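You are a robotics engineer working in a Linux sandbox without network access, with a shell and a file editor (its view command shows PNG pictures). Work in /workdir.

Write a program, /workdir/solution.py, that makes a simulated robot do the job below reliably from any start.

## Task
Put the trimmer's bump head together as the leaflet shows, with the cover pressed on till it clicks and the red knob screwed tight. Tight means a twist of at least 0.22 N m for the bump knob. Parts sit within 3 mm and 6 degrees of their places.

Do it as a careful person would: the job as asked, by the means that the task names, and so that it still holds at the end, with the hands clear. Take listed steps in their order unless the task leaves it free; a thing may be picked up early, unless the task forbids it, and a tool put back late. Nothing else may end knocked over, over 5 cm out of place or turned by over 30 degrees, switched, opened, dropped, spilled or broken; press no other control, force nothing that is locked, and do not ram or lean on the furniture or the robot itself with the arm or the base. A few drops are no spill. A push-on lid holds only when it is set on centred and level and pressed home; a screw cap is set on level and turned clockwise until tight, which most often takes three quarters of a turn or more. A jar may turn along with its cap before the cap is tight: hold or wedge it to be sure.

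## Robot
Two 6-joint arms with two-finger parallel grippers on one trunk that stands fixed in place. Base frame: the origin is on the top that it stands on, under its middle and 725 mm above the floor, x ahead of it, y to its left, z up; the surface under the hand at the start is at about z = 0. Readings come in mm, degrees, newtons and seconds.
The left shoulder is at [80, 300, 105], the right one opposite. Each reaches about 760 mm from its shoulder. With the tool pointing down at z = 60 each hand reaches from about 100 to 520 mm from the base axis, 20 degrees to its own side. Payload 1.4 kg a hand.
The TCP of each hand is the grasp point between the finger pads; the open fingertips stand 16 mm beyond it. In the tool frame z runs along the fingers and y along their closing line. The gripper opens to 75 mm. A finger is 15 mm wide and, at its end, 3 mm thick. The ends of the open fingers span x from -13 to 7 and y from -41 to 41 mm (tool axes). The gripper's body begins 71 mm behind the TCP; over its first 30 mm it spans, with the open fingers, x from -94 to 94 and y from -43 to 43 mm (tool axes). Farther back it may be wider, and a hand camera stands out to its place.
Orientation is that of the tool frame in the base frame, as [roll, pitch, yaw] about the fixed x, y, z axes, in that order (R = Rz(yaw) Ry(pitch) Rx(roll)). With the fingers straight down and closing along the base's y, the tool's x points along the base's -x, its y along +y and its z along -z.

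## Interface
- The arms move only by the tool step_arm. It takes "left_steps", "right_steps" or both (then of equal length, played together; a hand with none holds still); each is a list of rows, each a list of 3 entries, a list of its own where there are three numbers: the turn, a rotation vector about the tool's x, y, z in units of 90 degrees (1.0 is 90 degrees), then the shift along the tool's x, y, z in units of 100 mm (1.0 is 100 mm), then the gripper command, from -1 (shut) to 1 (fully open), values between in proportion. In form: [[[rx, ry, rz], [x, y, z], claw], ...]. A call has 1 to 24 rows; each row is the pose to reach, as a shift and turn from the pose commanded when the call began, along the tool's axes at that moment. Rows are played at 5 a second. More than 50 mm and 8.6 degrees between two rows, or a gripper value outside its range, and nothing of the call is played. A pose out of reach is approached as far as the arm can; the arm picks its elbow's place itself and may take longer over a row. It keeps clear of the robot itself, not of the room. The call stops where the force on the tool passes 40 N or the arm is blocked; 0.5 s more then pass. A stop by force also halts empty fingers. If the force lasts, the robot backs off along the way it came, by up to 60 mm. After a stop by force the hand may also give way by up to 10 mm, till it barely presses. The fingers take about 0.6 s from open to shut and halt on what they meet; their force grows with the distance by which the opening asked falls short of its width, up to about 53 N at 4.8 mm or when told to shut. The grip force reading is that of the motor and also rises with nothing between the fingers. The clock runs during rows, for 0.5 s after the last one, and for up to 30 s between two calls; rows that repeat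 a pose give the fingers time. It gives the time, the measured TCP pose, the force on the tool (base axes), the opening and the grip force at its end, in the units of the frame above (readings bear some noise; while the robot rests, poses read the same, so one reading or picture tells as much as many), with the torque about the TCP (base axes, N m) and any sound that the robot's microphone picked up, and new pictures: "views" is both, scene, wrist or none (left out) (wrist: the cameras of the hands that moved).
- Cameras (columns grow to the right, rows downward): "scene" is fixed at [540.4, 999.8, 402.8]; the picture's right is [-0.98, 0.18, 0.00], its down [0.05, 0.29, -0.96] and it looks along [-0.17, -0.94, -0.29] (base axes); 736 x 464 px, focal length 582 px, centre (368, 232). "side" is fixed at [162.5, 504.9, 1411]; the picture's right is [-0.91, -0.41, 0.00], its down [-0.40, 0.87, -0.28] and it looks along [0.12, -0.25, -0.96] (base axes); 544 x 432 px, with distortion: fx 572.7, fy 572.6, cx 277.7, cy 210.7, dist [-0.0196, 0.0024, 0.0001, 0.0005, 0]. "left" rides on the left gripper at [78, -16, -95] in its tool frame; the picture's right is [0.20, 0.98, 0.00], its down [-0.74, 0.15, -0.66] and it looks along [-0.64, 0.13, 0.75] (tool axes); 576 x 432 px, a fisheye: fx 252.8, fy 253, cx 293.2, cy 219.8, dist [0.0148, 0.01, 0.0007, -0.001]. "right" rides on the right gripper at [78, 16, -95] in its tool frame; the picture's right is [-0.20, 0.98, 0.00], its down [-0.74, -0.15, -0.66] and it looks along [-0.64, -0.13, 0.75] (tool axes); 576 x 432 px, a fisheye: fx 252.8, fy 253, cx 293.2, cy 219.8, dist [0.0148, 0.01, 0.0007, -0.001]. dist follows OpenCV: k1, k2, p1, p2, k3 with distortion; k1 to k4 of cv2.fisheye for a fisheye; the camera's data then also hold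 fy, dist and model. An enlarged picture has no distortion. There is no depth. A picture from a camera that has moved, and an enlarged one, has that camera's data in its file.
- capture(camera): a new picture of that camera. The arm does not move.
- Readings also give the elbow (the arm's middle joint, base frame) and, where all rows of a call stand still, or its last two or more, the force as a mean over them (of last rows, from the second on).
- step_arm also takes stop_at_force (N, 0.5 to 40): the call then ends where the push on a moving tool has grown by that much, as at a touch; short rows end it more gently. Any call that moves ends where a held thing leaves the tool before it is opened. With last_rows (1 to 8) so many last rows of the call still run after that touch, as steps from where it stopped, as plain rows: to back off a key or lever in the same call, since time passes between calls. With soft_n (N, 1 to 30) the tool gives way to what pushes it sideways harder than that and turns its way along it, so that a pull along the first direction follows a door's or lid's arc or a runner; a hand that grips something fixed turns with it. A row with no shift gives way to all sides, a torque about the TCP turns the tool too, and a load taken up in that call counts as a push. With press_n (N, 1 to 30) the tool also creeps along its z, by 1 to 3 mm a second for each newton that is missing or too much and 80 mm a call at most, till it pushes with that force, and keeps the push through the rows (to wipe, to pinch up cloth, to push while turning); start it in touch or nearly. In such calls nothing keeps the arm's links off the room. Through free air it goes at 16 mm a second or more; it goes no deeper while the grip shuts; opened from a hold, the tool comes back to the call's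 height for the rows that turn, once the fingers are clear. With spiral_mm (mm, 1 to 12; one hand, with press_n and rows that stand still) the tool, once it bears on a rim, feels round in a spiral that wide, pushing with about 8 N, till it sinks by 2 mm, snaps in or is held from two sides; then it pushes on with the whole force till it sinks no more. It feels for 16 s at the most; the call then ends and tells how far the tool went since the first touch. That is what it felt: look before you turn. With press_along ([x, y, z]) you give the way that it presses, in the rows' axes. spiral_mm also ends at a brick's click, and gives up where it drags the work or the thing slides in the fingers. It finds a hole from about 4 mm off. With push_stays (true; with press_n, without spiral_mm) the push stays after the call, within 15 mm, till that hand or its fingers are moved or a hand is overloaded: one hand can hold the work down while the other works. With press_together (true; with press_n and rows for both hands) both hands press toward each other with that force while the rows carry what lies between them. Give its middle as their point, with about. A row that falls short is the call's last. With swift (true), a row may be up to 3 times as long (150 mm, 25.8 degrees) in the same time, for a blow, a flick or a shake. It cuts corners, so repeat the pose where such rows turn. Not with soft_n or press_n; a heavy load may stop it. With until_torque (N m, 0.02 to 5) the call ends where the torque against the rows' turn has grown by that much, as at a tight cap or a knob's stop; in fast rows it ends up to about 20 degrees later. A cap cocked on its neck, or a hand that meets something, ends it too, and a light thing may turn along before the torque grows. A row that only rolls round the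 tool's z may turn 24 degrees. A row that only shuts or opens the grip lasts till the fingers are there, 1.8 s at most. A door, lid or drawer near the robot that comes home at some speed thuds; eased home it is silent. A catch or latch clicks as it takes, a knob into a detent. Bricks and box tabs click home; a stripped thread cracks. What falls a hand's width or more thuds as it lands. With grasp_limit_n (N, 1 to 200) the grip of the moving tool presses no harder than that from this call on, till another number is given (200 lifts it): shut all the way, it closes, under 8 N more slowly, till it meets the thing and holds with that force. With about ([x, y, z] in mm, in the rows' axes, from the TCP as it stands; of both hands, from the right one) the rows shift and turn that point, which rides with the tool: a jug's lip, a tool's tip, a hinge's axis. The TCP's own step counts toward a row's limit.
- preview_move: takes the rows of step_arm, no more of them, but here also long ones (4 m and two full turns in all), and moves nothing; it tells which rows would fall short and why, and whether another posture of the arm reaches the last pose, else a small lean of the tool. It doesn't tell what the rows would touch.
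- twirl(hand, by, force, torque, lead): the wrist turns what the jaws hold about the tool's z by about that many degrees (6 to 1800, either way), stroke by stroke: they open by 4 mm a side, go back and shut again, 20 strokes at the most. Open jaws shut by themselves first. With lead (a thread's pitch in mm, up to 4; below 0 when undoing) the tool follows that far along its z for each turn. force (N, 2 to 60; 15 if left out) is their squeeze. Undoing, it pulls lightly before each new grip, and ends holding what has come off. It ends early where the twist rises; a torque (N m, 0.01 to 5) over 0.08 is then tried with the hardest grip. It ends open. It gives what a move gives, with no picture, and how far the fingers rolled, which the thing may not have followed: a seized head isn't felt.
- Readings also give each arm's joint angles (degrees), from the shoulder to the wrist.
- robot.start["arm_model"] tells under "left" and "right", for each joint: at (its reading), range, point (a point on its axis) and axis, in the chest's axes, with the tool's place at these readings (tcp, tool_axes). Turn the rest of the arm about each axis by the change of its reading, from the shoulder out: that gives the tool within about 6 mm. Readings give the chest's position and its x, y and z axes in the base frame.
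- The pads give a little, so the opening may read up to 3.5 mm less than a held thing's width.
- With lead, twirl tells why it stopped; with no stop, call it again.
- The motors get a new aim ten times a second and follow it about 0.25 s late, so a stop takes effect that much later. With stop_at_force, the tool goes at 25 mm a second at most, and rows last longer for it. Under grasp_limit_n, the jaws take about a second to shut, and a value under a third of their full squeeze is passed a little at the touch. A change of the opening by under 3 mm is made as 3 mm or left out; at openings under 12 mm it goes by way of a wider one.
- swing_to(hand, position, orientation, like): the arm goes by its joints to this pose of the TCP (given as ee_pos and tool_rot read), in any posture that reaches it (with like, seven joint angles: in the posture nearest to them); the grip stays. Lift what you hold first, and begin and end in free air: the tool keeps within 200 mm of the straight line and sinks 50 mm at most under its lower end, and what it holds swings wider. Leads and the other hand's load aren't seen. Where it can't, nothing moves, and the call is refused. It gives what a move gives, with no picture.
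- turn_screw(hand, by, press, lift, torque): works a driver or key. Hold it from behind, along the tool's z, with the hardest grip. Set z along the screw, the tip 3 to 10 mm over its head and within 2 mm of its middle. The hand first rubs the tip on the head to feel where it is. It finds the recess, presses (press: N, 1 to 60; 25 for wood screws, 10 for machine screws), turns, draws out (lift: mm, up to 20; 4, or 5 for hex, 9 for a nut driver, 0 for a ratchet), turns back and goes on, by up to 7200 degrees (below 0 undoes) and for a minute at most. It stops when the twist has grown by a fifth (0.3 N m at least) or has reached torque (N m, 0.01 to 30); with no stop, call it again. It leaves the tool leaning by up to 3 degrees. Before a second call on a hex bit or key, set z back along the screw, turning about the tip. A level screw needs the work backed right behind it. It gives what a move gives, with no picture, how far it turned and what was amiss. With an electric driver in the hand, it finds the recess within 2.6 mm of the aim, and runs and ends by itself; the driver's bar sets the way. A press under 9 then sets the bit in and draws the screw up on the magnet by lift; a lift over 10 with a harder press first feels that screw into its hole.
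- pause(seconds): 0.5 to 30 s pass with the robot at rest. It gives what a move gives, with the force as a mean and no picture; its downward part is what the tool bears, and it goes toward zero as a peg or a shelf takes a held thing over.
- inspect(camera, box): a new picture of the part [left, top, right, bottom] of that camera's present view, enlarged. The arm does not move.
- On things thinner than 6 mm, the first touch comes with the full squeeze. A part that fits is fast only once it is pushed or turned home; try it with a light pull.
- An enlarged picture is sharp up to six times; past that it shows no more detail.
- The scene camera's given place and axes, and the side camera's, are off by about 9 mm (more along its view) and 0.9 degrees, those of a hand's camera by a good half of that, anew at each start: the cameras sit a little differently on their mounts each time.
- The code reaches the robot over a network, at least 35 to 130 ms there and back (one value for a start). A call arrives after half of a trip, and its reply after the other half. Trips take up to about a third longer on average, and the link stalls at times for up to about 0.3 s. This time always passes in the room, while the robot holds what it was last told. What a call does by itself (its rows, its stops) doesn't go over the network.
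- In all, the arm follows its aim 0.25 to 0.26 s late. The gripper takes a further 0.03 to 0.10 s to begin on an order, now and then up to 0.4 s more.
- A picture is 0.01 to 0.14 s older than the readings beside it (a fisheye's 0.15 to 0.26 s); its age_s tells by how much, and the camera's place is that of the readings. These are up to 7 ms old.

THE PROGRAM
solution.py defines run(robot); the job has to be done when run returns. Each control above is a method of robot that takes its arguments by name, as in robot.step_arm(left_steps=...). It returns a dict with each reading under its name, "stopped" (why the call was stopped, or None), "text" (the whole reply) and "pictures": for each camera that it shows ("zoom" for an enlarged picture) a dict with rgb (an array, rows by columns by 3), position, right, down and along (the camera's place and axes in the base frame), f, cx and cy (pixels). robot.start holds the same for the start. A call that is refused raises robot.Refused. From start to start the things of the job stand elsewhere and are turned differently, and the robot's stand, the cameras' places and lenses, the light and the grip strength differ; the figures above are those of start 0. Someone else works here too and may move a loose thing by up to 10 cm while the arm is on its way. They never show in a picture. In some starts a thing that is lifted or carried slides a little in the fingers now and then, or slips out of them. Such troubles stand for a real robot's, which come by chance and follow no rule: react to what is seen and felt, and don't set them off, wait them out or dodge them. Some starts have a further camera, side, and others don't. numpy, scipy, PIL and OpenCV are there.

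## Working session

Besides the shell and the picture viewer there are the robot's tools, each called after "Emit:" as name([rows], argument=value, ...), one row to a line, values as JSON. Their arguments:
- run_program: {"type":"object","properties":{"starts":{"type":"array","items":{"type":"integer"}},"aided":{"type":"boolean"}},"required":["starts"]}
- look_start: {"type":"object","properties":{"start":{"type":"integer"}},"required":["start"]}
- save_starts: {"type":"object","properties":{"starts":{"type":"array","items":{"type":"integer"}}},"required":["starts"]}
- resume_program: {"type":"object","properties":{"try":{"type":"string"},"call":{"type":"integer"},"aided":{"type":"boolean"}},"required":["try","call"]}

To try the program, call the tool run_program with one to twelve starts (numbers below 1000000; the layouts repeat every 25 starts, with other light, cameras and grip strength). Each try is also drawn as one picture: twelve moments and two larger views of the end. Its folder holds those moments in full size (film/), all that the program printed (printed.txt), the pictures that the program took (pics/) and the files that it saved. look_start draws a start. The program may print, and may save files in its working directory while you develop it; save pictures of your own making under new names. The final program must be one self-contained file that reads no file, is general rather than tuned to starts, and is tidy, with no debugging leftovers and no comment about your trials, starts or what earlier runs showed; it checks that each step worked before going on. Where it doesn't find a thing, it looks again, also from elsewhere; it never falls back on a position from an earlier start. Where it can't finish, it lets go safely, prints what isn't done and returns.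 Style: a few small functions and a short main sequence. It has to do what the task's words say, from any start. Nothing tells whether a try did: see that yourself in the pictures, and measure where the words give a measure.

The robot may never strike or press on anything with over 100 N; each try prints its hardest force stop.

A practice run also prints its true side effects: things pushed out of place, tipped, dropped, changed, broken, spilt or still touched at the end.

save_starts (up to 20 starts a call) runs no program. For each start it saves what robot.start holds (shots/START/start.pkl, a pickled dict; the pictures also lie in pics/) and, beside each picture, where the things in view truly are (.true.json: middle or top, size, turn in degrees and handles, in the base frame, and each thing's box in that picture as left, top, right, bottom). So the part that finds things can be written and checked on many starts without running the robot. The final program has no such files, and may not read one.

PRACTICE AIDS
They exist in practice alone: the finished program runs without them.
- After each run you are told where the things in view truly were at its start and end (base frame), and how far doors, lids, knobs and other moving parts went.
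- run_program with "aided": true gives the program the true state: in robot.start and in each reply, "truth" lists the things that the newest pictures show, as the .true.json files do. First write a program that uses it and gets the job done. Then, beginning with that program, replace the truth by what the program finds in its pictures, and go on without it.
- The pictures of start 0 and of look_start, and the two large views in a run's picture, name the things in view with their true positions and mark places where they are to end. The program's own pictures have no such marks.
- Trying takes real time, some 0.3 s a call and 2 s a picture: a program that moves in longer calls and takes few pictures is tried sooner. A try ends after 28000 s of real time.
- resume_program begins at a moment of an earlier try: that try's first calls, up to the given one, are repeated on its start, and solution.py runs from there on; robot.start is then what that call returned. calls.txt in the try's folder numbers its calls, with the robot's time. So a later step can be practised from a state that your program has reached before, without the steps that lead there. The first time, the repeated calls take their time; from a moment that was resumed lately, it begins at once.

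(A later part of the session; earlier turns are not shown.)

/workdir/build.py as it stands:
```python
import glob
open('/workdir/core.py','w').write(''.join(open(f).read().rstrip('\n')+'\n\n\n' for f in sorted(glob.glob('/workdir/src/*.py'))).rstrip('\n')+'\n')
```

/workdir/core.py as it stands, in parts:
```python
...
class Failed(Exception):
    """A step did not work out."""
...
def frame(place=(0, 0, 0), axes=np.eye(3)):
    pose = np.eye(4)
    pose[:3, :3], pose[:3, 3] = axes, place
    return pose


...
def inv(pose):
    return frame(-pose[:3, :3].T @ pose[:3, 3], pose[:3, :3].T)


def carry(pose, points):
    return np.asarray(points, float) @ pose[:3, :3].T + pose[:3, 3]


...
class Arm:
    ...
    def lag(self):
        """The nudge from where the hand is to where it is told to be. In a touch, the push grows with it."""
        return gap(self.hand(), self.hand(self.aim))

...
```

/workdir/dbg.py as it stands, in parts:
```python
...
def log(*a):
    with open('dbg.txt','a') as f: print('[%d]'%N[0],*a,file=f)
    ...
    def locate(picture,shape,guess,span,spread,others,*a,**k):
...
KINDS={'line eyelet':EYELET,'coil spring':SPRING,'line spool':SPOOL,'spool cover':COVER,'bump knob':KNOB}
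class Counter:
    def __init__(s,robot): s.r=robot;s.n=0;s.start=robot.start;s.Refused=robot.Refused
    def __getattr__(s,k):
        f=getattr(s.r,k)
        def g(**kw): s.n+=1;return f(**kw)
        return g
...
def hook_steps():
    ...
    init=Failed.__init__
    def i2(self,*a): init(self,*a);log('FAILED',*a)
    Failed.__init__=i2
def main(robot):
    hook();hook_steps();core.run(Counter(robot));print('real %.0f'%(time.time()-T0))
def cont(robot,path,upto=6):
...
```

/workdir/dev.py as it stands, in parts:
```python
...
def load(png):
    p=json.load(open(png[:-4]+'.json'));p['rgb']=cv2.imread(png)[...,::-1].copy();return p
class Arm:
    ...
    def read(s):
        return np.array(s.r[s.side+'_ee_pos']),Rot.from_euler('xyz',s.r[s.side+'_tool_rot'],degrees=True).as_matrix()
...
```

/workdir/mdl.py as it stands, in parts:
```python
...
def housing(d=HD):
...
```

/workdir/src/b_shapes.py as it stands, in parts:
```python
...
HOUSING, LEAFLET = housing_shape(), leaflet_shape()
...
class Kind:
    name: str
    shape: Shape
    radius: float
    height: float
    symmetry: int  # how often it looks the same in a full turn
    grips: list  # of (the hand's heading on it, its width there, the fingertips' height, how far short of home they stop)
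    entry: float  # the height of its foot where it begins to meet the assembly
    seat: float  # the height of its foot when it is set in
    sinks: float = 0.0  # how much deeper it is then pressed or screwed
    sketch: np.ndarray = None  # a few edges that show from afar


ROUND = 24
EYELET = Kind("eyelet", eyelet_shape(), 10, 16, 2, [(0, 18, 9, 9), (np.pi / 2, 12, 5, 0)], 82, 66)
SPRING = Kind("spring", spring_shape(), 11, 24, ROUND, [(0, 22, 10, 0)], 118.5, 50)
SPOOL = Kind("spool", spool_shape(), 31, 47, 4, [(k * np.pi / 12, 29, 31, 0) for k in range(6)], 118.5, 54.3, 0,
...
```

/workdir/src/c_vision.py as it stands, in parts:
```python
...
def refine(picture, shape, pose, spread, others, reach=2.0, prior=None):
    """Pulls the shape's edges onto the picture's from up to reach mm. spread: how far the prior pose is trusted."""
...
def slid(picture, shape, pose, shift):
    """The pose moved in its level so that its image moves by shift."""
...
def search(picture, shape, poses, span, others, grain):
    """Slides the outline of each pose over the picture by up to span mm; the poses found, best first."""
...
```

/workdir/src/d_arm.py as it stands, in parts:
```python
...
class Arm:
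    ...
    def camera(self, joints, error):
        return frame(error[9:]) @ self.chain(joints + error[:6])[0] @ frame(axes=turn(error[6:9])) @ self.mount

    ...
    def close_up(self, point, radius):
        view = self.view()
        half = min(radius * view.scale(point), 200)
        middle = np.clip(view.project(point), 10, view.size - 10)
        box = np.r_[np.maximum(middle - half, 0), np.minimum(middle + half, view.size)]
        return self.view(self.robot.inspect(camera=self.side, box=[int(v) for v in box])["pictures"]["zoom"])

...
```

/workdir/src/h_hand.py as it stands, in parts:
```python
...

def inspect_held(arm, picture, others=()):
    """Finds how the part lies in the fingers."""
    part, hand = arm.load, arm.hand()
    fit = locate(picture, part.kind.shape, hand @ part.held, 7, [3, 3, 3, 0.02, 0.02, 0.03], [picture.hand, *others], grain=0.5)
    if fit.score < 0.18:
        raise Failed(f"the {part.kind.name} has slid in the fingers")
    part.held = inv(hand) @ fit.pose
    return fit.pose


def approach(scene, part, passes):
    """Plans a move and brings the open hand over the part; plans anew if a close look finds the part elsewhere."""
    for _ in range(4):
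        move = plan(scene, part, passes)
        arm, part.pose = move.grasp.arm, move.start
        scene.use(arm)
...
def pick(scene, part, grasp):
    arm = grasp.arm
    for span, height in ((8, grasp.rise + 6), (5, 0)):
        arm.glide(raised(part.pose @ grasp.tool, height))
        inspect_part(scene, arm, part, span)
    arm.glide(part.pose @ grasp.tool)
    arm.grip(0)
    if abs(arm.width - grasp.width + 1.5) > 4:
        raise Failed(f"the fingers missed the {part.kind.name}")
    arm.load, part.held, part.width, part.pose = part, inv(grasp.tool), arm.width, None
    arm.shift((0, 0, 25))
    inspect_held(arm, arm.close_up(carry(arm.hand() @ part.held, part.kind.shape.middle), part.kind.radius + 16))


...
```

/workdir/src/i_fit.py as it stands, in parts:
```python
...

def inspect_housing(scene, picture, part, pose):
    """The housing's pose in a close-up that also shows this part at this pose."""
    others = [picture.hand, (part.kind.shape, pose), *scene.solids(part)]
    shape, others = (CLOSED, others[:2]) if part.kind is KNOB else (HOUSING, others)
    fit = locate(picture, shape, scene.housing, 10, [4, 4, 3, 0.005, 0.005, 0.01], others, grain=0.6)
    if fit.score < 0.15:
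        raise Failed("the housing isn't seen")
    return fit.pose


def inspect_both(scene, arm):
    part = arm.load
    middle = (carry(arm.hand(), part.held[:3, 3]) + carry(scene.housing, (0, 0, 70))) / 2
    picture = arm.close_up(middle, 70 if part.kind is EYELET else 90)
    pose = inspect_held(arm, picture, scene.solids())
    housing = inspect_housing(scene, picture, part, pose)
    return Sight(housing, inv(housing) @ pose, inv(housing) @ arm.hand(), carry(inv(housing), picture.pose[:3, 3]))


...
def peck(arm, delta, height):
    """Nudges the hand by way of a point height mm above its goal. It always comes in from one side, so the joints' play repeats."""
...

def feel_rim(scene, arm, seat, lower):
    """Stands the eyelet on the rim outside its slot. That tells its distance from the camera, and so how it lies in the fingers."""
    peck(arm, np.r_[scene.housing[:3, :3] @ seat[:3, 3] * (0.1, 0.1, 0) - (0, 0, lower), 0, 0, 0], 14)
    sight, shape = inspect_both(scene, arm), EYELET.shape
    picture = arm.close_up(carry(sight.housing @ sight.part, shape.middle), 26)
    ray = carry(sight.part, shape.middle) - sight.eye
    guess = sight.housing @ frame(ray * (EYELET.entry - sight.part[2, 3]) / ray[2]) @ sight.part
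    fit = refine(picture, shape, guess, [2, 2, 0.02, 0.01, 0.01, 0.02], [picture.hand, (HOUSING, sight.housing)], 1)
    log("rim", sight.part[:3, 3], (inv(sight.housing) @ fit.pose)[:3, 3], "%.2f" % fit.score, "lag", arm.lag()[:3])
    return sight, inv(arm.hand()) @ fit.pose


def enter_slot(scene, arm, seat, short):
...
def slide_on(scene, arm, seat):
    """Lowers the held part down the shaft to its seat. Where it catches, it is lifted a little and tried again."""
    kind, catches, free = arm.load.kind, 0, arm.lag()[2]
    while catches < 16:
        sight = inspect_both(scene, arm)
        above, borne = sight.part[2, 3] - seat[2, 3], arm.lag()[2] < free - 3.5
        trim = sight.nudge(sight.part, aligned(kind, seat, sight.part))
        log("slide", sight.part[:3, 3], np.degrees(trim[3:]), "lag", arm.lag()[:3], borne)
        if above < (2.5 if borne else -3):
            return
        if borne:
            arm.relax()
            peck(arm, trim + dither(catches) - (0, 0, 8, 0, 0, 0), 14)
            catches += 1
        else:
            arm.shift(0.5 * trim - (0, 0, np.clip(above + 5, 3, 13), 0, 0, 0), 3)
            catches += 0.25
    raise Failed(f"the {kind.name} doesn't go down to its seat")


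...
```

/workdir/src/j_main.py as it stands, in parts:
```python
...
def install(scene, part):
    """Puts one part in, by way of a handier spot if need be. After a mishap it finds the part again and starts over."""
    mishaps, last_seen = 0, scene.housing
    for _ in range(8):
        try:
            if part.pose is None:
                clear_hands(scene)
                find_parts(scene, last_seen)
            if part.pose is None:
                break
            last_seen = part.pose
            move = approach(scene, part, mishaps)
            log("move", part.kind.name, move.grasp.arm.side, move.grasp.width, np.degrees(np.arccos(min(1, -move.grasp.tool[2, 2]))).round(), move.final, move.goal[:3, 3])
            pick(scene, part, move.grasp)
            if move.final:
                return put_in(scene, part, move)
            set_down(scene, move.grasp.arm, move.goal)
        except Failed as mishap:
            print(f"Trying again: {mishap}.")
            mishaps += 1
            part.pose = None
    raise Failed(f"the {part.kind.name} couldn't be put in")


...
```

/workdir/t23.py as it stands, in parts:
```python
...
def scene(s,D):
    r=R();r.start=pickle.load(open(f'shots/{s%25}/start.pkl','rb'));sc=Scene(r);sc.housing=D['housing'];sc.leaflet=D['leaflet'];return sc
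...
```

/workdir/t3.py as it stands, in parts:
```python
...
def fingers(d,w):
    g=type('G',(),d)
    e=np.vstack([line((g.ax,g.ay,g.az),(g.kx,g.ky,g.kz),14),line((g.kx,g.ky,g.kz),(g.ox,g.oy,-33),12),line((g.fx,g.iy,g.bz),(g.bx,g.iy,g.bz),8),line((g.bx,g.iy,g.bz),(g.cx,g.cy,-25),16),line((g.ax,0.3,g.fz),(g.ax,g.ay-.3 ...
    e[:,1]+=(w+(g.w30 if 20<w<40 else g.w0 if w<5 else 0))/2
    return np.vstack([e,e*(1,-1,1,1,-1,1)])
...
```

```bash
cd /workdir && grep -v "fit housing\|fit closed" runs/038_start12/dbg.txt | awk '/saved install2/{p=1} p' | cut -c1-170 | head -190
```

```text
[11] saved install2 135 real 248
[12] fit spring 0.48/1.00 [468.7 159.6   0.6] moved [-2.3  2.3  0.6] [-0.1  0.3  0. ]
[12] move spring left 22 6.0 True [270.8 127.6  50. ]
[13] fit spring 0.48/1.00 [468.  160.7   1.2] moved [-0.7  1.1  0.7] [-0.  0.  0.]
[14] fit spring 0.51/1.00 [468.2 160.8  -0. ] moved [ 0.1  0.2 -1.3] [ 0.1  0.3 -0. ]
[15] fit spring 0.53/0.88 [467.8 161.   23.2] moved [-0.4 -0.2  0.1] [0.1 0.8 0. ]
[15] saved hover 145 real 270
[16] fit spring 0.47/0.87 [271.5 127.4 130.9] moved [ 0.5 -0.3 -0.3] [-0.1  0.   0. ]
[17] fit spring 0.47/0.87 [269.6 128.2 124.7] moved [-0.1 -0.1  0. ] [-0.1  0.2  0. ]
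[18] fit spring 0.49/0.87 [270.  126.7 124.4] moved [0.1 0.1 0. ] [ 0.1 -0.2  0. ]
[18] slide [ -0.3  -0.4 124.4] [ 0.2  0.3 -0. ] lag [-0.1 -0.4  1.2] False
[19] fit spring 0.47/0.88 [269.7 126.5 112.8] moved [0.1 0.2 0. ] [ 0.3 -0.1  0. ]
[19] slide [ -0.2  -0.1 112.8] [ 0.   0.5 -0. ] lag [ 0.3  0.1 -0.2] False
[20] fit spring 0.48/0.85 [266.7 129.3 102.3] moved [-2.9  1.7  2.5] [-0.2 -1.1  0. ]
[20] slide [ -1.2   3.8 102.3] [0.1 1.4 0. ] lag [ 0.6 -0.8 -0.1] False
[21] fit spring 0.43/0.80 [268.  127.8  91.6] moved [ 0.  -0.1 -0.1] [ 0.  -0.2  0. ]
[21] slide [-1.5  1.9 91.7] [0.3 1.2 0. ] lag [ 1.2 -0.4 -2.5] True
[22] fit spring 0.39/0.77 [268.7 128.2  85.1] moved [-0.1  0.1  0.2] [-0.6  0.   0. ]
[22] slide [-0.4  1.7 85.5] [ 1.1 -0.5  0. ] lag [ 1.3 -0.5 -1.3] False
[23] fit spring 0.41/0.75 [267.9 128.4  74.9] moved [-0.4  0.2  0.5] [-0.2  0.2 -0. ]
[23] slide [-0.3  2.6 75. ] [ 0.7 -0.6  0. ] lag [ 2.4 -1.  -3.6] True
[24] fit spring 0.38/0.76 [267.1 127.4  75. ] moved [-0.2  0.1  0.3] [-0.1 -0.2  0. ]
[24] slide [-0.9  2.3 75.3] [ 0.3 -0.2  0. ] lag [ 2.5 -1.1 -7.8] True
[25] fit spring 0.42/0.75 [267.6 127.9  74.7] moved [ 0.2 -0.1 -0.2] [-0.   0.1 -0. ]
[25] slide [-0.6  2.3 75. ] [ 0.2 -0.4  0. ] lag [ 2.2 -1.  -7.9] True
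[26] fit spring 0.41/0.75 [267.6 127.2  74.4] moved [ 0.1 -0.1 -0.2] [-0.  0. -0.]
[26] slide [-1.   1.9 74.8] [ 0.1 -0.2  0. ] lag [ 1.4 -0.7 -7.9] True
[27] fit spring 0.41/0.74 [267.6 127.4  74.5] moved [-0.1  0.1  0.1] [ 0.  0. -0.]
[27] slide [-1.1  2.1 74.9] [-0.  -0.3  0. ] lag [ 2.5 -1.3 -7.9] True
[28] fit spring 0.42/0.76 [267.6 128.1  74.4] moved [ 0.  -0.  -0.1] [ 0.1  0.1 -0. ]
[28] slide [-0.5  2.3 74.9] [ 0.1 -0.6  0. ] lag [ 1.9 -0.6 -8. ] True
[29] fit spring 0.39/0.77 [267.4 127.4  74.7] moved [-0.1  0.1  0.2] [-0.  -0.1 -0. ]
[29] slide [-1.   2.2 75. ] [-0.2 -0.3  0. ] lag [ 1.5 -1.2 -8.1] True
[30] fit spring 0.42/0.76 [267.7 127.9  74.5] moved [ 0. -0. -0.] [-0.   0.2 -0. ]
[30] slide [-0.9  2.2 74.9] [ 0.3 -0.7  0. ] lag [ 2.7 -1.1 -7.8] True
[31] fit spring 0.43/0.76 [267.6 128.1  74.5] moved [ 0.  0. -0.] [ 0.   0.1 -0. ]
[31] slide [-0.3  2.5 74.9] [ 0.  -0.4  0. ] lag [ 1.2 -0.8 -8. ] True
[32] fit spring 0.39/0.76 [267.5 127.4  74.5] moved [-0. -0.  0.] [-0.1 -0.1  0. ]
[32] slide [-1.   2.1 74.9] [-0.1 -0.3  0. ] lag [ 2.4 -1.7 -8. ] True
[33] fit spring 0.44/0.76 [267.5 128.5  74.8] moved [-0.1  0.1  0.1] [ 0.   0.1 -0. ]
[33] slide [-0.3  2.7 75. ] [ 0.3 -0.7  0. ] lag [ 2.2 -0.8 -8.1] True
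[34] fit spring 0.38/0.75 [267.2 127.   74.9] moved [-0.1 -0.   0.1] [-0.2  0.1 -0. ]
[34] slide [-1.2  2.1 75.1] [ 0.2 -0.2  0. ] lag [ 1.2 -0.9 -8. ] True
[35] fit spring 0.41/0.76 [267.9 128.5  74.7] moved [-0.   0.1  0.1] [ 0.1 -0.1 -0. ]
[35] slide [-0.5  2.7 75.1] [-0.  -0.4  0. ] lag [ 2.7 -2.5 -7.7] True
[36] fit spring 0.40/0.76 [267.3 129.6  75. ] moved [-0.1  0.1  0.2] [-0.  -0.1  0. ]
[36] slide [ 0.3  3.8 75.5] [ 0.  -0.3  0. ] lag [ 1.9 -1.3 -8.1] True
[36] FAILED the spring doesn't go down to its seat
[36] saved clear 203 real 479
[37] fit spring 0.34/1.00 [191.4  26.8   2.8] moved [ 2.4 -3.2  2.8] [-0.2  0.1  0. ]
[37] move spring left 22 12.0 True [270.8 127.6  50. ]
[38] fit spring 0.39/1.00 [191.3  27.2   3.4] moved [-0.1  0.4  0.6] [-0.1  0.2  0. ]
[39] fit spring 0.45/1.00 [192.1  27.2   4.1] moved [0.8 0.  0.7] [0.1 0.3 0. ]
[40] fit spring 0.33/0.88 [192.8  25.6  22.5] moved [ 2.  -3.3 -1.9] [-0.1 -0.3 -0. ]
[40] saved hover 223 real 524
[41] fit spring 0.35/0.91 [271.7 128.7 131.3] moved [ 0.7 -0.3 -0.6] [0.1 0.4 0. ]
[42] fit spring 0.37/0.90 [270.8 127.9 124.6] moved [ 0.2 -0.2 -0.3] [-0.   0.4 -0. ]
[43] fit spring 0.35/0.93 [270.4 127.6 122.9] moved [ 0.5 -0.3 -0.7] [ 0.4  0.3 -0. ]
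[43] slide [  0.2  -0.1 122.3] [-0.3 -0.7  0. ] lag [ 0.3 -0.8  0.2] False
[44] fit spring 0.39/0.90 [270.4 127.5 108.7] moved [ 0.4 -0.4 -0.6] [ 0.1  0.4 -0. ]
[44] slide [  0.1   0.3 108.8] [-0.  -0.8  0. ] lag [ 0.5 -1.1  0.7] False
[45] fit spring 0.35/0.90 [269.9 128.   96. ] moved [-0.9  1.3 -0.3] [ 0.4  0.1 -0. ]
[45] slide [ 0.9  1.  96. ] [-0.4 -0.2 -0. ] lag [ 0.4 -0.5  0.1] False
[46] fit spring 0.39/0.77 [272.1 125.3  82.8] moved [ 1.4 -1.6 -0.2] [0.2 0.  0. ]
[46] slide [ 0.7 -2.4 82.6] [-0.5  0.  -0. ] lag [-0.4 -0.1  0.1] False
[47] fit spring 0.39/0.77 [272.7 125.2  70.7] moved [-0.1  0.2  0.3] [-0.2  0.1 -0. ]
[47] slide [ 1.  -2.9 70.5] [ 0.   0.4 -0. ] lag [-2.   0.8 -0.4] False
[48] fit spring 0.34/0.64 [274.1 124.3  58.9] moved [ 1.2 -0.5  0.3] [-0.2  0.2 -0. ]
[48] slide [ 1.6 -4.6 58.8] [ 0.5  0.5 -0. ] lag [-3.3  1.8 -1.3] False
[49] fit spring 0.43/0.24 [276.1 120.4  47.5] moved [ 1.7 -3.1 -0.5] [-0.1 -0.2  0. ]
[49] slide [ 0.4 -8.8 47.6] [ 1.   1.1 -0. ] lag [-5.4  3.3 -3.2] False
[50] fit spring 0.31/0.33 [274.8 122.1  46.5] moved [-1.3  1.9 -0.3] [ 0.   0.3 -0. ]
[50] slide [ 0.9 -6.9 46.6] [ 1.4  1.3 -0. ] lag [-8.2  5.9 -5.1] True
[51] seated spring 0.43 [-0.   0.   0.7] [-0.2  0.2 -0. ] 0.43 0.43 0.31 0.28 0.21 0.20 0.20 0.17 0.16 0.14
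[51] saved install3 247 real 608
[52] fit spool 0.50/1.00 [368.3 221.   -0.3] moved [-3.6 -0.9 -0.3] [0.3 0.1 0.5]
[52] move spool left 29 6.0 True [270.8 127.6  54.3]
[53] fit spool 0.48/0.99 [367.4 219.4  -1. ] moved [-0.8 -1.6 -0.8] [ 0.2  0.2 -0.3]
[54] fit spool 0.45/0.95 [367.8 218.9  -1.3] moved [ 0.4 -0.5 -0.3] [ 0.2  0.1 -0.3]
[55] fit spool 0.38/0.89 [366.9 219.5  17.4] moved [ 1.1 -0.3  1.3] [ 0.2 -0.6 -0.2]
[55] saved hover 257 real 632
[56] fit spool 0.36/0.90 [271.  128.6 132.6] moved [-0.1  0.2  0.1] [ 0.1 -0.  -0. ]
[57] fit spool 0.36/0.89 [269.5 127.5 122.7] moved [ 0.  -0.1  0.1] [-0.1 -0.1  0. ]
[58] fit spool 0.36/0.89 [269.7 127.6 123.1] moved [ 0. -0. -0.] [-0. -0. -0.]
[58] slide [ -0.3   0.7 123.3] [-0.1 -0.2  0.1] lag [ 0.2 -0.9  3.1] False
[59] fit spool 0.39/0.89 [270.2 126.7 111.7] moved [-0.   0.1 -0. ] [ 0.  -0.   0.2]
[59] slide [ -0.5  -0.5 111.7] [-0.1 -0.1 -0.1] lag [ 0.1 -0.1  1.5] False
[60] fit spool 0.37/0.90 [269.9 127.1  98.2] moved [ 0.1 -0.2 -0. ] [-0.2  0.   0. ]
[60] slide [-0.6  0.1 98.4] [-0.  -0.2 -0.1] lag [ 0.3 -0.2  1.9] False
[61] fit spool 0.37/0.89 [270.  126.8  85.6] moved [0.  0.1 0. ] [ 0.1 -0.   0.1]
[61] slide [-0.4 -0.2 85.6] [ 0.2  0.3 -0.3] lag [0.7 0.2 1.5] False
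[62] fit spool 0.47/0.88 [269.1 127.8  73.6] moved [-1.4  0.4  0.4] [ 0.2  1.1 -0. ]
[62] slide [-0.9  1.2 73.6] [ 0.1 -0.8 -0.1] lag [ 0.6 -0.4  1. ] False
[63] fit spool 0.45/0.75 [269.3 128.   61.5] moved [ 0.2 -0.3 -0.1] [-0.3 -0.2  0. ]
[63] slide [ 0.   1.  61.9] [ 0.2 -0.4 -0. ] lag [ 1.1 -0.7  0. ] False
[64] fit spool 0.48/0.72 [270.2 126.8  53.8] moved [ 0.4 -0.1 -0.2] [ 0.  -0.2  0.1]
[64] slide [ 0.3 -0.3 54. ] [ 0.4  0.2 -0.1] lag [ 1.2 -0.3 -5.1] True
[65] seated spool 0.51 [0.1 0.1 0.7] [-0.3  0.1  0.1] 0.50 0.51 0.51 0.51 0.51 0.12 0.12 0.12 0.11 0.18
[65] saved install4 279 real 696
[66] fit cover 0.44/1.00 [301.8 -62.7   3.9] moved [-0.5 -3.1  3.9] [-0.7 -0.4 -0. ]
[66] move cover left 50 6.0 True [270.8 127.6  78. ]
[67] fit cover 0.37/0.98 [300.5 -63.2   4.4] moved [-1.3 -0.5  0.5] [-0.7 -0.2 -0. ]
[68] fit cover 0.38/0.95 [299.5 -63.6   4.1] moved [-1.  -0.5 -0.3] [-0.7 -0.4 -0. ]
[69] fit cover 0.34/0.95 [299.8 -62.9  26.6] moved [ 0.3 -0.9  2.8] [-1.2 -0.8 -0. ]
[69] saved hover 289 real 718
[70] fit cover 0.38/0.95 [270.3 127.5 132.9] moved [ 0.  -0.  -0.1] [-0.1 -0.1 -0. ]
[71] fit cover 0.37/0.95 [270.2 128.1 123.1] moved [ 0.1 -0.  -0.2] [-0.  -0.2 -0. ]
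[72] fit cover 0.39/0.95 [270.4 128.2 123. ] moved [ 0.1 -0.  -0.2] [ 0.  -0.1 -0. ]
[72] slide [ -0.    0.4 124.1] [-0.2  0.1 -0. ] lag [ 1.4 -0.   0.8] False
[73] fit cover 0.39/0.95 [270.7 128.1 110.8] moved [-0.1  0.   0.2] [ 0.   0.2 -0. ]
[73] slide [  0.2  -0.1 110.8] [-0.3 -0.2  0. ] lag [ 1.1 -0.1  0.2] False
[74] fit cover 0.42/0.95 [270.5 128.   96.7] moved [-0.1  0.   0.1] [ 0.1  0.2 -0. ]
[74] slide [ 0.6  0.2 97. ] [ 0.1 -0.4  0. ] lag [ 1.1 -0.   1.4] False
[75] fit cover 0.40/0.94 [270.9 127.8  83.9] moved [-0.  -0.  -0.1] [-0.  -0.1 -0. ]
[75] slide [ 0.8 -0.1 84.1] [ 0.3  0.  -0. ] lag [ 0.5 -0.2  1.2] False
[76] fit cover 0.43/0.91 [270.6 127.6  77.8] moved [ 0.2 -0.  -0.1] [-0.2 -0.1 -0. ]
[76] slide [ 0.4  0.4 79.1] [ 0.5  0.1 -0. ] lag [ 0.6 -0.5 -4. ] True
[76] press [ 1.3  0.2 -9.7] [2.6, -1.3, 8.8] None
[76] press [  1.6   0.1 -15. ] [1.3, -2.1, 11.3] None
[76] press [  1.7   0.2 -20.3] [0.6, -1.4, 15.3] None
[76] play left {} None [('heard', 'snap')] at [269.2 127.4 101.3] F [1.4, -1.1, 19.0] [0.12, 0.19, -0.04] w 48.6 t 474.4
[76] press [  1.9   0.3 -25.4] [1.4, -1.1, 19.0] snap
[77] seated cover 0.39 [0.1 0.2 0.4] [-0.9 -0.2 -0. ] 0.39 0.39 0.39 0.39 0.12 0.08 0.08 0.07 0.06 0.05
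[77] saved install5 311 real 783
[78] fit knob 0.41/1.00 [189.  -97.3   4.2] moved [-3.3 -6.3  4.2] [-0.2 -0.  -0. ]
[78] move knob left 41 6.0 True [270.8 127.6 108. ]
[79] fit knob 0.44/1.00 [187.2 -97.2   5. ] moved [-1.8  0.1  0.7] [-0.3  0.1 -0. ]
[80] fit knob 0.43/1.00 [187.  -97.1   5.3] moved [-0.2  0.1  0.4] [-0.3  0.1 -0. ]
[81] fit knob 0.42/0.84 [187.5 -96.9  22.5] moved [ 0.7 -1.8  0.6] [-0.9  0.2  0. ]
[81] saved hover 321 real 803
[82] fit knob 0.44/0.81 [269.3 128.5 133.5] moved [-1.   0.9  1.4] [ 0.1 -0.7 -0. ]
[83] fit knob 0.45/0.81 [269.9 129.  124.4] moved [0. 0. 0.] [-0.1 -0.1 -0. ]
[84] fit knob 0.45/0.81 [270.7 128.  123.7] moved [ 0.2 -0.1 -0.1] [-0. -0.  0.]
[84] slide [  0.   -0.7 123.2] [0.1 0.1 0. ] lag [ 0.4 -0.1  1.2] False
[85] fit knob 0.42/0.81 [270.8 128.1 111.5] moved [-0.2  0.1  0.1] [ 0.2  0.2 -0. ]
[85] slide [  0.6  -0.4 111.2] [0.1 0.  0. ] lag [0.  0.1 0.6] False
[86] fit knob 0.46/0.78 [270.7 127.8 108.5] moved [-0.4  0.2  0.1] [ 0.5  0.5 -0. ]
[86] slide [  0.4  -0.7 108.3] [-0.1 -0.5  0. ] lag [-0.6  0.5 -4.5] True
[86] swing [-85.9  94.5]
[86] play left {'until_torque': 0.3} None [] at [270.9 126.7 130. ] F [1.6, -2.6, 4.9] [0.3, 0.39, 0.11] w 40.3 t 511.2
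[86] stroke 86 True [-0.2  1.  -4.9] [0.3, 0.39, 0.11] 40.3
[86] play left {'until_torque': 0.3} None [] at [270.7 126.1 128.3] F [-0.6, 0.3, 2.3] [-0.36, -0.15, 0.06] w 40.3 t 529.3
[86] stroke 266 True [-0.1  1.7 -3.5] [-0.36, -0.15, 0.06] 40.3
[86] play left {'until_torque': 0.3} None [] at [271.1 126.7 127.5] F [1.5, -0.9, 3.2] [-0.02, 0.22, 0.0] w 40.3 t 547.2
[86] stroke 447 True [-0.5  1.1 -3.4] [-0.02, 0.22, 0.0] 40.3
[86] play left {'until_torque': 0.3} None [] at [271.2 127.  127.1] F [0.9, -1.7, 2.3] [0.16, 0.17, 0.07] w 40.1 t 565.2
[86] stroke 627 True [-0.5  0.7 -0.6] [0.16, 0.17, 0.07] 40.1
[86] play left {'until_torque': 0.3} None [] at [270.5 126.2 126.9] F [2.7, -2.4, 3.0] [-0.02, 0.01, 0.03] w 40.1 t 583.1
[86] stroke 808 True [ 0.1  1.5 -1. ] [-0.02, 0.01, 0.03] 40.1
[86] play left {'until_torque': 0.3} None [] at [271.1 126.4 126.3] F [5.2, -4.5, 4.0] [0.42, 0.43, 0.04] w 40.3 t 601.3
[86] stroke 988 True [-0.4  1.3 -1. ] [0.42, 0.43, 0.04] 40.3
[86] play left {'until_torque': 0.3} None [] at [271.2 126.7 125.3] F [0.9, -1.3, 1.3] [-0.03, 0.01, 0.02] w 40.3 t 619.2
[86] stroke 1169 True [-0.5  1.  -0.7] [-0.03, 0.01, 0.02] 40.3
[86] play left {'until_torque': 0.3} None [] at [271.6 127.  125. ] F [1.4, -1.3, 0.5] [-0.02, 0.07, 0.02] w 40.3 t 637.2
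[86] stroke 1349 True [-0.9  0.8 -1. ] [-0.02, 0.07, 0.02] 40.3
[86] play left {'until_torque': 0.3} None [] at [270.9 126.5 124.4] F [-0.4, 1.0, 0.6] [0.05, 0.07, -0.06] w 40.7 t 655.7
[86] stroke 1530 True [-0.2  1.2 -1. ] [0.05, 0.07, -0.06] 40.7
[86] play left {'until_torque': 0.3} None [] at [270.6 126.4 123.4] F [0.8, -0.9, 0.8] [0.02, -0.05, 0.02] w 40.7 t 673.6
[86] stroke 1710 True [ 0.1  1.4 -0.6] [0.02, -0.05, 0.02] 40.7
[86] play left {'until_torque': 0.3} None [] at [270.9 126.6 124.2] F [1.1, -1.5, 2.9] [-0.16, 0.01, 0.02] w 40.5 t 691.6
[86] stroke 1891 True [-0.2  1.2 -2.1] [-0.16, 0.01, 0.02] 40.5
[86] play left {'until_torque': 0.3} None [] at [270.4 126.3 123.1] F [0.5, -1.3, 1.8] [-0.03, -0.16, 0.04] w 40.7 t 709.6
[86] stroke 2071 True [ 0.3  1.5 -1.6] [-0.03, -0.16, 0.04] 40.7
[86] play left {'until_torque': 0.3} stopped in row 17 (left hand): the torque grew by the amount asked; the commanded pose is now the measured one [] at [270.3 126.6 122
[86] stroke 2158 False [0. 0. 0.] [-0.11, 0.1, -0.13] 40.7
[86] wind [-0.13, 0.04, 0.16] -2.4763874124745553
[86] wind [0.26, -0.13, 0.43] -4.441195281009145
[86] wind [0.19, -0.09, 0.49] -4.90605940785017
[87] fit knob 0.51/0.82 [269.9 126.3 100.9] moved [ 0.   0.2 -0.5] [ 0.2  0.2 -0. ]
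[88] seated knob 0.34 [ 0.  -0.1  1.3] [-0.1  0.7 -0. ] 0.34 0.33 0.33 0.31 0.31 0.10 0.09 0.11 0.11 0.11
[88] saved clear 423 real 1177
```

View /workdir/runs/038_start12/film.png

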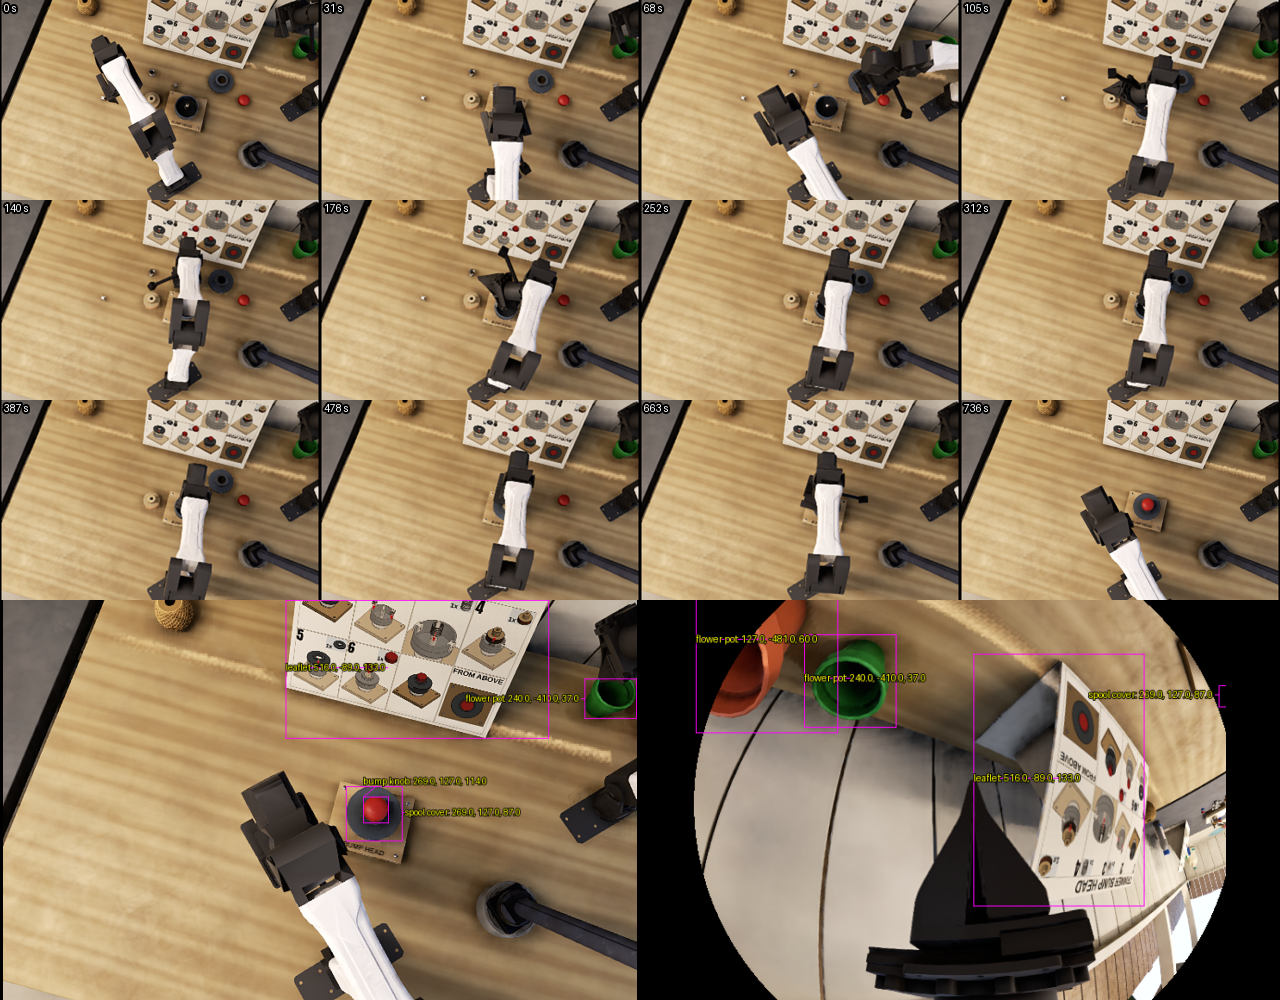

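```bash
cd /workdir && cat > ed.py <<'E'
def sub(f,a,b):
    f='/workdir/src/'+f if not f.startswith('/') else f
    s=open(f).read();assert s.count(a)==1,(f,s.count(a),a);open(f,'w').write(s.replace(a,b))
def func(f,name,new):
    """replace a top-level def/class"""
    import re
    f='/workdir/src/'+f;s=open(f).read()
    m=re.search(r'^(@\w+.*\n)?(def|class) %s\b.*?(?=^\n\n\S|\Z)'%name,s,re.S|re.M) if False else re.search(r'^(def|class) %s\b[\s\S]*?(?=\n\n\n\S|\Z)'%name,s,re.M)
    assert m,name
    tail=s[m.end():];open(f,'w').write(s[:m.start()]+new.strip('\n')+(tail if tail else '\n'))
E
python3 - <<'E'
from ed import *
func('h_hand.py','inspect_held','''
def inspect_held(arm, picture, others=()):
    """Finds how the part lies in the fingers. A picture tells distance poorly, so that is kept unless the part has slid."""
    part, hand, middle = arm.load, arm.hand(), arm.load.kind.shape.middle
    known = hand @ part.held
    fit = locate(picture, part.kind.shape, known, 7, [3, 3, 3, 0.02, 0.02, 0.03], [picture.hand, *others], grain=0.5)
    if fit.score < 0.18:
        raise Failed(f"the {part.kind.name} has slid in the fingers")
    ray, moved = carry(known, middle) - picture.pose[:3, 3], carry(fit.pose, middle) - carry(known, middle)
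    deeper = ray * (moved @ ray) / (ray @ ray)
    pose = frame(-deeper) @ fit.pose if np.linalg.norm(moved - deeper) < 2 else fit.pose
    log("held", "across %.1f deeper %.1f" % (np.linalg.norm(moved - deeper), moved @ ray / np.linalg.norm(ray)))
    part.held = inv(hand) @ pose
    return pose
''')
sub('h_hand.py','''    arm.load, part.held, part.width, part.pose = part, inv(grasp.tool), arm.width, None
''','''    arm.load, part.held, part.width, part.pose = part, inv(arm.hand()) @ part.pose, arm.width, None
    part.held[1, 3] = 0
''')
sub('i_fit.py','''def inspect_housing(''','''def stand_on(arm, sight, ledge):
    """Takes the held part to stand at the height of this ledge, which tells its distance from the camera."""
    ray = carry(sight.part, arm.load.kind.shape.middle) - sight.eye
    sight.part = frame(ray * (ledge - sight.part[2, 3]) / ray[2]) @ sight.part
    arm.load.held = inv(sight.hand) @ sight.part


def inspect_housing(''')
func('i_fit.py','feel_rim','''
def feel_rim(scene, arm, seat, lower):
    """Stands the eyelet on the rim outside its slot, to learn exactly how it lies in the fingers."""
    peck(arm, np.r_[scene.housing[:3, :3] @ seat[:3, 3] * (0.1, 0.1, 0) - (0, 0, lower), 0, 0, 0], 14)
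    sight, shape = inspect_both(scene, arm), EYELET.shape
    log("rim", sight.part[:3, 3], "lag", arm.lag()[:3])
    stand_on(arm, sight, EYELET.entry)
    picture = arm.close_up(carry(sight.housing @ sight.part, shape.middle), 26)
    others = [picture.hand, (HOUSING, sight.housing)]
    fit = refine(picture, shape, sight.housing @ sight.part, [2, 2, 0.02, 0.01, 0.01, 0.02], others, 1)
    return sight, inv(arm.hand()) @ fit.pose
''')
sub('i_fit.py','''        above, borne = sight.part[2, 3] - seat[2, 3], arm.lag()[2] < free - 3.5
''','''        borne = arm.lag()[2] < free - 3.5
        for ledge in kind.ledges:
            if arm.lag()[2] < free - 6 and abs(sight.part[2, 3] - ledge) < 7:
                stand_on(arm, sight, ledge)
        above = sight.part[2, 3] - seat[2, 3]
''')
sub('b_shapes.py','''    sketch: np.ndarray = None  # a few edges that show from afar
''','''    sketch: np.ndarray = None  # a few edges that show from afar
    ledges: tuple = ()  # heights at which its foot can come to stand on the way down
''')
sub('b_shapes.py',"[(0, 22, 10, 0)], 118.5, 50)","[(0, 22, 10, 0)], 118.5, 50, ledges=(118.3, 95, 71, 50))")
sub('j_main.py','''            mishaps += 1
            part.pose = None
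''','''            mishaps += 1
            last_seen = next((arm.hand() for arm in scene.arms if arm.load), last_seen)
            part.pose = None
''')
sub('/workdir/dbg.py',"    def i2(self,*a): init(self,*a);log('FAILED',*a)","""    def i2(self,*a):
        init(self,*a);log('FAILED',*a)
        if ROB and ('slip' in a[0] or 'slid' in a[0] or 'sit in' in a[0]):
            for cam in ('scene','left','right'): ROB[0].capture(camera=cam)""")
sub('/workdir/dbg.py',"class Counter:\n    def __init__(s,robot): s.r=robot;","ROB=[]\nclass Counter:\n    def __init__(s,robot): ROB.append(s);s.r=robot;")
E
python3 build.py && cat > solution.py <<'E'
import sys; sys.path.insert(0,'/workdir')
import dbg
def run(robot):
    dbg.main(robot)
E
```

```text
(no output)
```

Emit:
run_program(starts=[5,7,14,21,22,16])

```text
start 5: the program ran to its end; ended at 439 s after 407 calls; force stops 0; side effects: none; picture: runs/039_start5/film.png
truly, at the start (base frame, mm): line eyelet middle [329.0, 248.0, 8.0], turned 97.0 degrees; line eyelet middle [541.0, 297.0, 8.0], turned 77.0 degrees; coil spring middle [430.0, 39.0, 12.0], turned -135.0 degrees; line spool middle [249.0, 78.0, 24.0], turned -45.0 degrees; spool cover middle [236.0, -88.0, 11.0], turned 50.0 degrees; bump knob middle [431.0, -43.0, 13.0], turned -86.0 degrees; flower pot middle [382.0, -410.0, 37.0], turned -135.0 degrees; flower pot middle [269.0, -481.0, 60.0], turned -135.0 degrees; leaflet middle [549.0, -149.0, 133.0], turned -136.0 degrees
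truly, at the end (base frame, mm): line eyelet middle [382.0, 99.0, 74.0], turned -135.0 degrees; line eyelet middle [438.0, 155.0, 74.0], turned 45.0 degrees; coil spring middle [411.0, 127.0, 62.0], turned -135.0 degrees; line spool middle [249.0, 78.0, 24.0], turned -45.0 degrees; spool cover middle [236.0, -88.0, 11.0], turned 50.0 degrees; bump knob middle [431.0, -43.0, 13.0], turned -86.0 degrees; flower pot middle [269.0, -481.0, 60.0], turned -135.0 degrees; flower pot middle [382.0, -410.0, 37.0], turned -135.0 degrees; leaflet middle [549.0, -149.0, 133.0], turned -136.0 degrees
Trying again: the spring doesn't sit in its place.
Stopped: the spring couldn't be put in. Not done: spring, spool, cover, knob
real 807

start 7: the program ran to its end; ended at 607 s after 365 calls; force stops 0; side effects: none; picture: runs/039_start7/film.png
truly, at the start (base frame, mm): line eyelet middle [277.0, 372.0, 8.0], turned 137.0 degrees; line eyelet middle [148.0, 115.0, 8.0], turned 138.0 degrees; coil spring middle [289.0, 219.0, 12.0], turned 59.0 degrees; line spool middle [9.0, 144.0, 24.0], turned -173.0 degrees; spool cover middle [115.0, -146.0, 11.0], turned -150.0 degrees; bump knob middle [166.0, 14.0, 13.0], turned -147.0 degrees; leaflet middle [487.0, 302.0, 133.0], turned -78.0 degrees; flower pot middle [530.0, -300.0, 60.0], turned -90.0 degrees; flower pot middle [560.0, -170.0, 37.0], turned -90.0 degrees
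truly, at the end (base frame, mm): line eyelet middle [200.0, 190.0, 74.0], turned 91.0 degrees; line eyelet middle [200.0, 270.0, 74.0], turned 89.0 degrees; coil spring middle [201.0, 230.0, 62.0], turned 28.0 degrees; line spool middle [200.0, 230.0, 78.0], turned -180.0 degrees; spool cover middle [200.0, 230.0, 87.0], turned -90.0 degrees; bump knob middle [200.0, 230.0, 114.0], turned -88.0 degrees; leaflet middle [487.0, 302.0, 133.0], turned -78.0 degrees; flower pot middle [530.0, -300.0, 60.0], turned -90.0 degrees; flower pot middle [560.0, -170.0, 37.0], turned -90.0 degrees
The bump head is assembled.
real 1119

start 14: the program ran to its end; ended at 422 s after 428 calls; force stops 0; side effects: none; picture: runs/039_start14/film.png
truly, at the start (base frame, mm): line eyelet middle [412.0, 87.0, 8.0], turned -114.0 degrees; line eyelet middle [266.0, 406.0, 8.0], turned -15.0 degrees; coil spring middle [271.0, 62.0, 12.0], turned 179.0 degrees; line spool middle [562.0, 1.0, 24.0], turned -118.0 degrees; spool cover middle [303.0, -140.0, 11.0], turned 70.0 degrees; bump knob middle [385.0, 27.0, 13.0], turned -146.0 degrees; leaflet middle [635.0, 287.0, 133.0], turned -93.0 degrees; flower pot middle [680.0, -350.0, 60.0], turned -90.0 degrees; flower pot middle [710.0, -220.0, 37.0], turned -90.0 degrees
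truly, at the end (base frame, mm): line eyelet middle [351.0, 220.0, 74.0], turned -91.0 degrees; line eyelet middle [350.0, 140.0, 74.0], turned -90.0 degrees; coil spring middle [351.0, 180.0, 62.0], turned -136.0 degrees; line spool middle [562.0, 1.0, 24.0], turned -118.0 degrees; spool cover middle [303.0, -140.0, 11.0], turned 70.0 degrees; bump knob middle [385.0, 27.0, 13.0], turned -146.0 degrees; leaflet middle [635.0, 287.0, 133.0], turned -93.0 degrees
Trying again: the eyelet isn't where it was.
Trying again: the spring doesn't sit in its place.
Stopped: the spring couldn't be put in. Not done: spring, spool, cover, knob
real 801

start 21: the program ran to its end; ended at 555 s after 350 calls; force stops 0; side effects: none; picture: runs/039_start21/film.png
truly, at the start (base frame, mm): line eyelet middle [494.0, 142.0, 8.0], turned 107.0 degrees; line eyelet middle [476.0, 259.0, 8.0], turned 35.0 degrees; coil spring middle [316.0, 142.0, 12.0], turned 55.0 degrees; line spool middle [275.0, 266.0, 24.0], turned 28.0 degrees; spool cover middle [254.0, -214.0, 11.0], turned 92.0 degrees; bump knob middle [239.0, 106.0, 13.0], turned -119.0 degrees; flower pot middle [346.0, -445.0, 37.0], turned -135.0 degrees; flower pot middle [233.0, -516.0, 60.0], turned -135.0 degrees; leaflet middle [683.0, -27.0, 133.0], turned -143.0 degrees
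truly, at the end (base frame, mm): line eyelet middle [403.0, 120.0, 74.0], turned -135.0 degrees; line eyelet middle [346.0, 64.0, 74.0], turned 45.0 degrees; coil spring middle [375.0, 93.0, 62.0], turned 55.0 degrees; line spool middle [375.0, 91.0, 78.0], turned -45.0 degrees; spool cover middle [277.0, -31.0, 11.0], turned 83.0 degrees; bump knob middle [239.0, 106.0, 13.0], turned -119.0 degrees; flower pot middle [346.0, -445.0, 37.0], turned -135.0 degrees; flower pot middle [233.0, -516.0, 60.0], turned -135.0 degrees
Trying again: the arm's way is blocked.
Trying again: the arm's way is blocked.
Trying again: the arm's way is blocked.
Trying again: the arm's way is blocked.
Trying again: the arm's way is blocked.
Trying again: the arm's way is blocked.
Trying again: the arm's way is blocked.
Stopped: the cover couldn't be put in. Not done: cover, knob
real 921

start 22: the program ran to its end; ended at 415 s after 380 calls; force stops 0; side effects: none; picture: runs/039_start22/film.png
truly, at the start (base frame, mm): line eyelet middle [272.0, 89.0, 8.0], turned -148.0 degrees; line eyelet middle [18.0, 164.0, 8.0], turned -15.0 degrees; coil spring middle [222.0, -6.0, 12.0], turned -62.0 degrees; line spool middle [664.0, 75.0, 24.0], turned -77.0 degrees; spool cover middle [543.0, 79.0, 11.0], turned -98.0 degrees; bump knob middle [203.0, 187.0, 13.0], turned 136.0 degrees; leaflet middle [451.0, 374.0, 133.0], turned -6.0 degrees; flower pot middle [770.0, 460.0, 37.0], turned 0.0 degrees
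truly, at the end (base frame, mm): line eyelet middle [330.0, 100.0, 74.0], turned 180.0 degrees; line eyelet middle [18.0, 164.0, 8.0], turned -15.0 degrees; coil spring middle [222.0, -6.0, 12.0], turned -62.0 degrees; line spool middle [664.0, 75.0, 24.0], turned -77.0 degrees; spool cover middle [543.0, 79.0, 11.0], turned -98.0 degrees; bump knob middle [203.0, 187.0, 13.0], turned 136.0 degrees; leaflet middle [451.0, 374.0, 133.0], turned -6.0 degrees; twine ball middle [-130.0, 430.0, 34.0], turned 0.0 degrees
Trying again: the eyelet isn't where it was.
Trying again: the eyelet isn't where it was.
Stopped: the eyelet couldn't be put in. Not done: eyelet, spring, spool, cover, knob
real 846

start 16: the program ran to its end; ended at 723 s after 420 calls; force stops 0; side effects: none; picture: runs/039_start16/film.png
truly, at the start (base frame, mm): line eyelet middle [223.0, 179.0, 8.0], turned 106.0 degrees; line eyelet middle [74.0, -59.0, 8.0], turned -125.0 degrees; coil spring middle [367.0, 34.0, 12.0], turned 132.0 degrees; line spool middle [494.0, -219.0, 24.0], turned 11.0 degrees; spool cover middle [245.0, -139.0, 11.0], turned 72.0 degrees; bump knob middle [184.0, 49.0, 13.0], turned -19.0 degrees; leaflet middle [533.0, 173.0, 133.0], turned -47.0 degrees; twine ball middle [212.0, 537.0, 34.0], turned -45.0 degrees
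truly, at the end (base frame, mm): line eyelet middle [361.0, -78.0, 74.0], turned 136.0 degrees; line eyelet middle [304.0, -22.0, 74.0], turned -45.0 degrees; coil spring middle [333.0, -49.0, 62.0], turned -151.0 degrees; line spool middle [333.0, -50.0, 78.0], turned 45.0 degrees; spool cover middle [332.0, -49.0, 87.0], turned 72.0 degrees; bump knob middle [332.0, -49.0, 114.0], turned -38.0 degrees; twine ball middle [212.0, 537.0, 34.0], turned -45.0 degrees; leaflet middle [533.0, 173.0, 133.0], turned -47.0 degrees
Trying again: the arm's way is blocked.
Trying again: the eyelet isn't where it was.
The bump head is assembled.
real 1269
```

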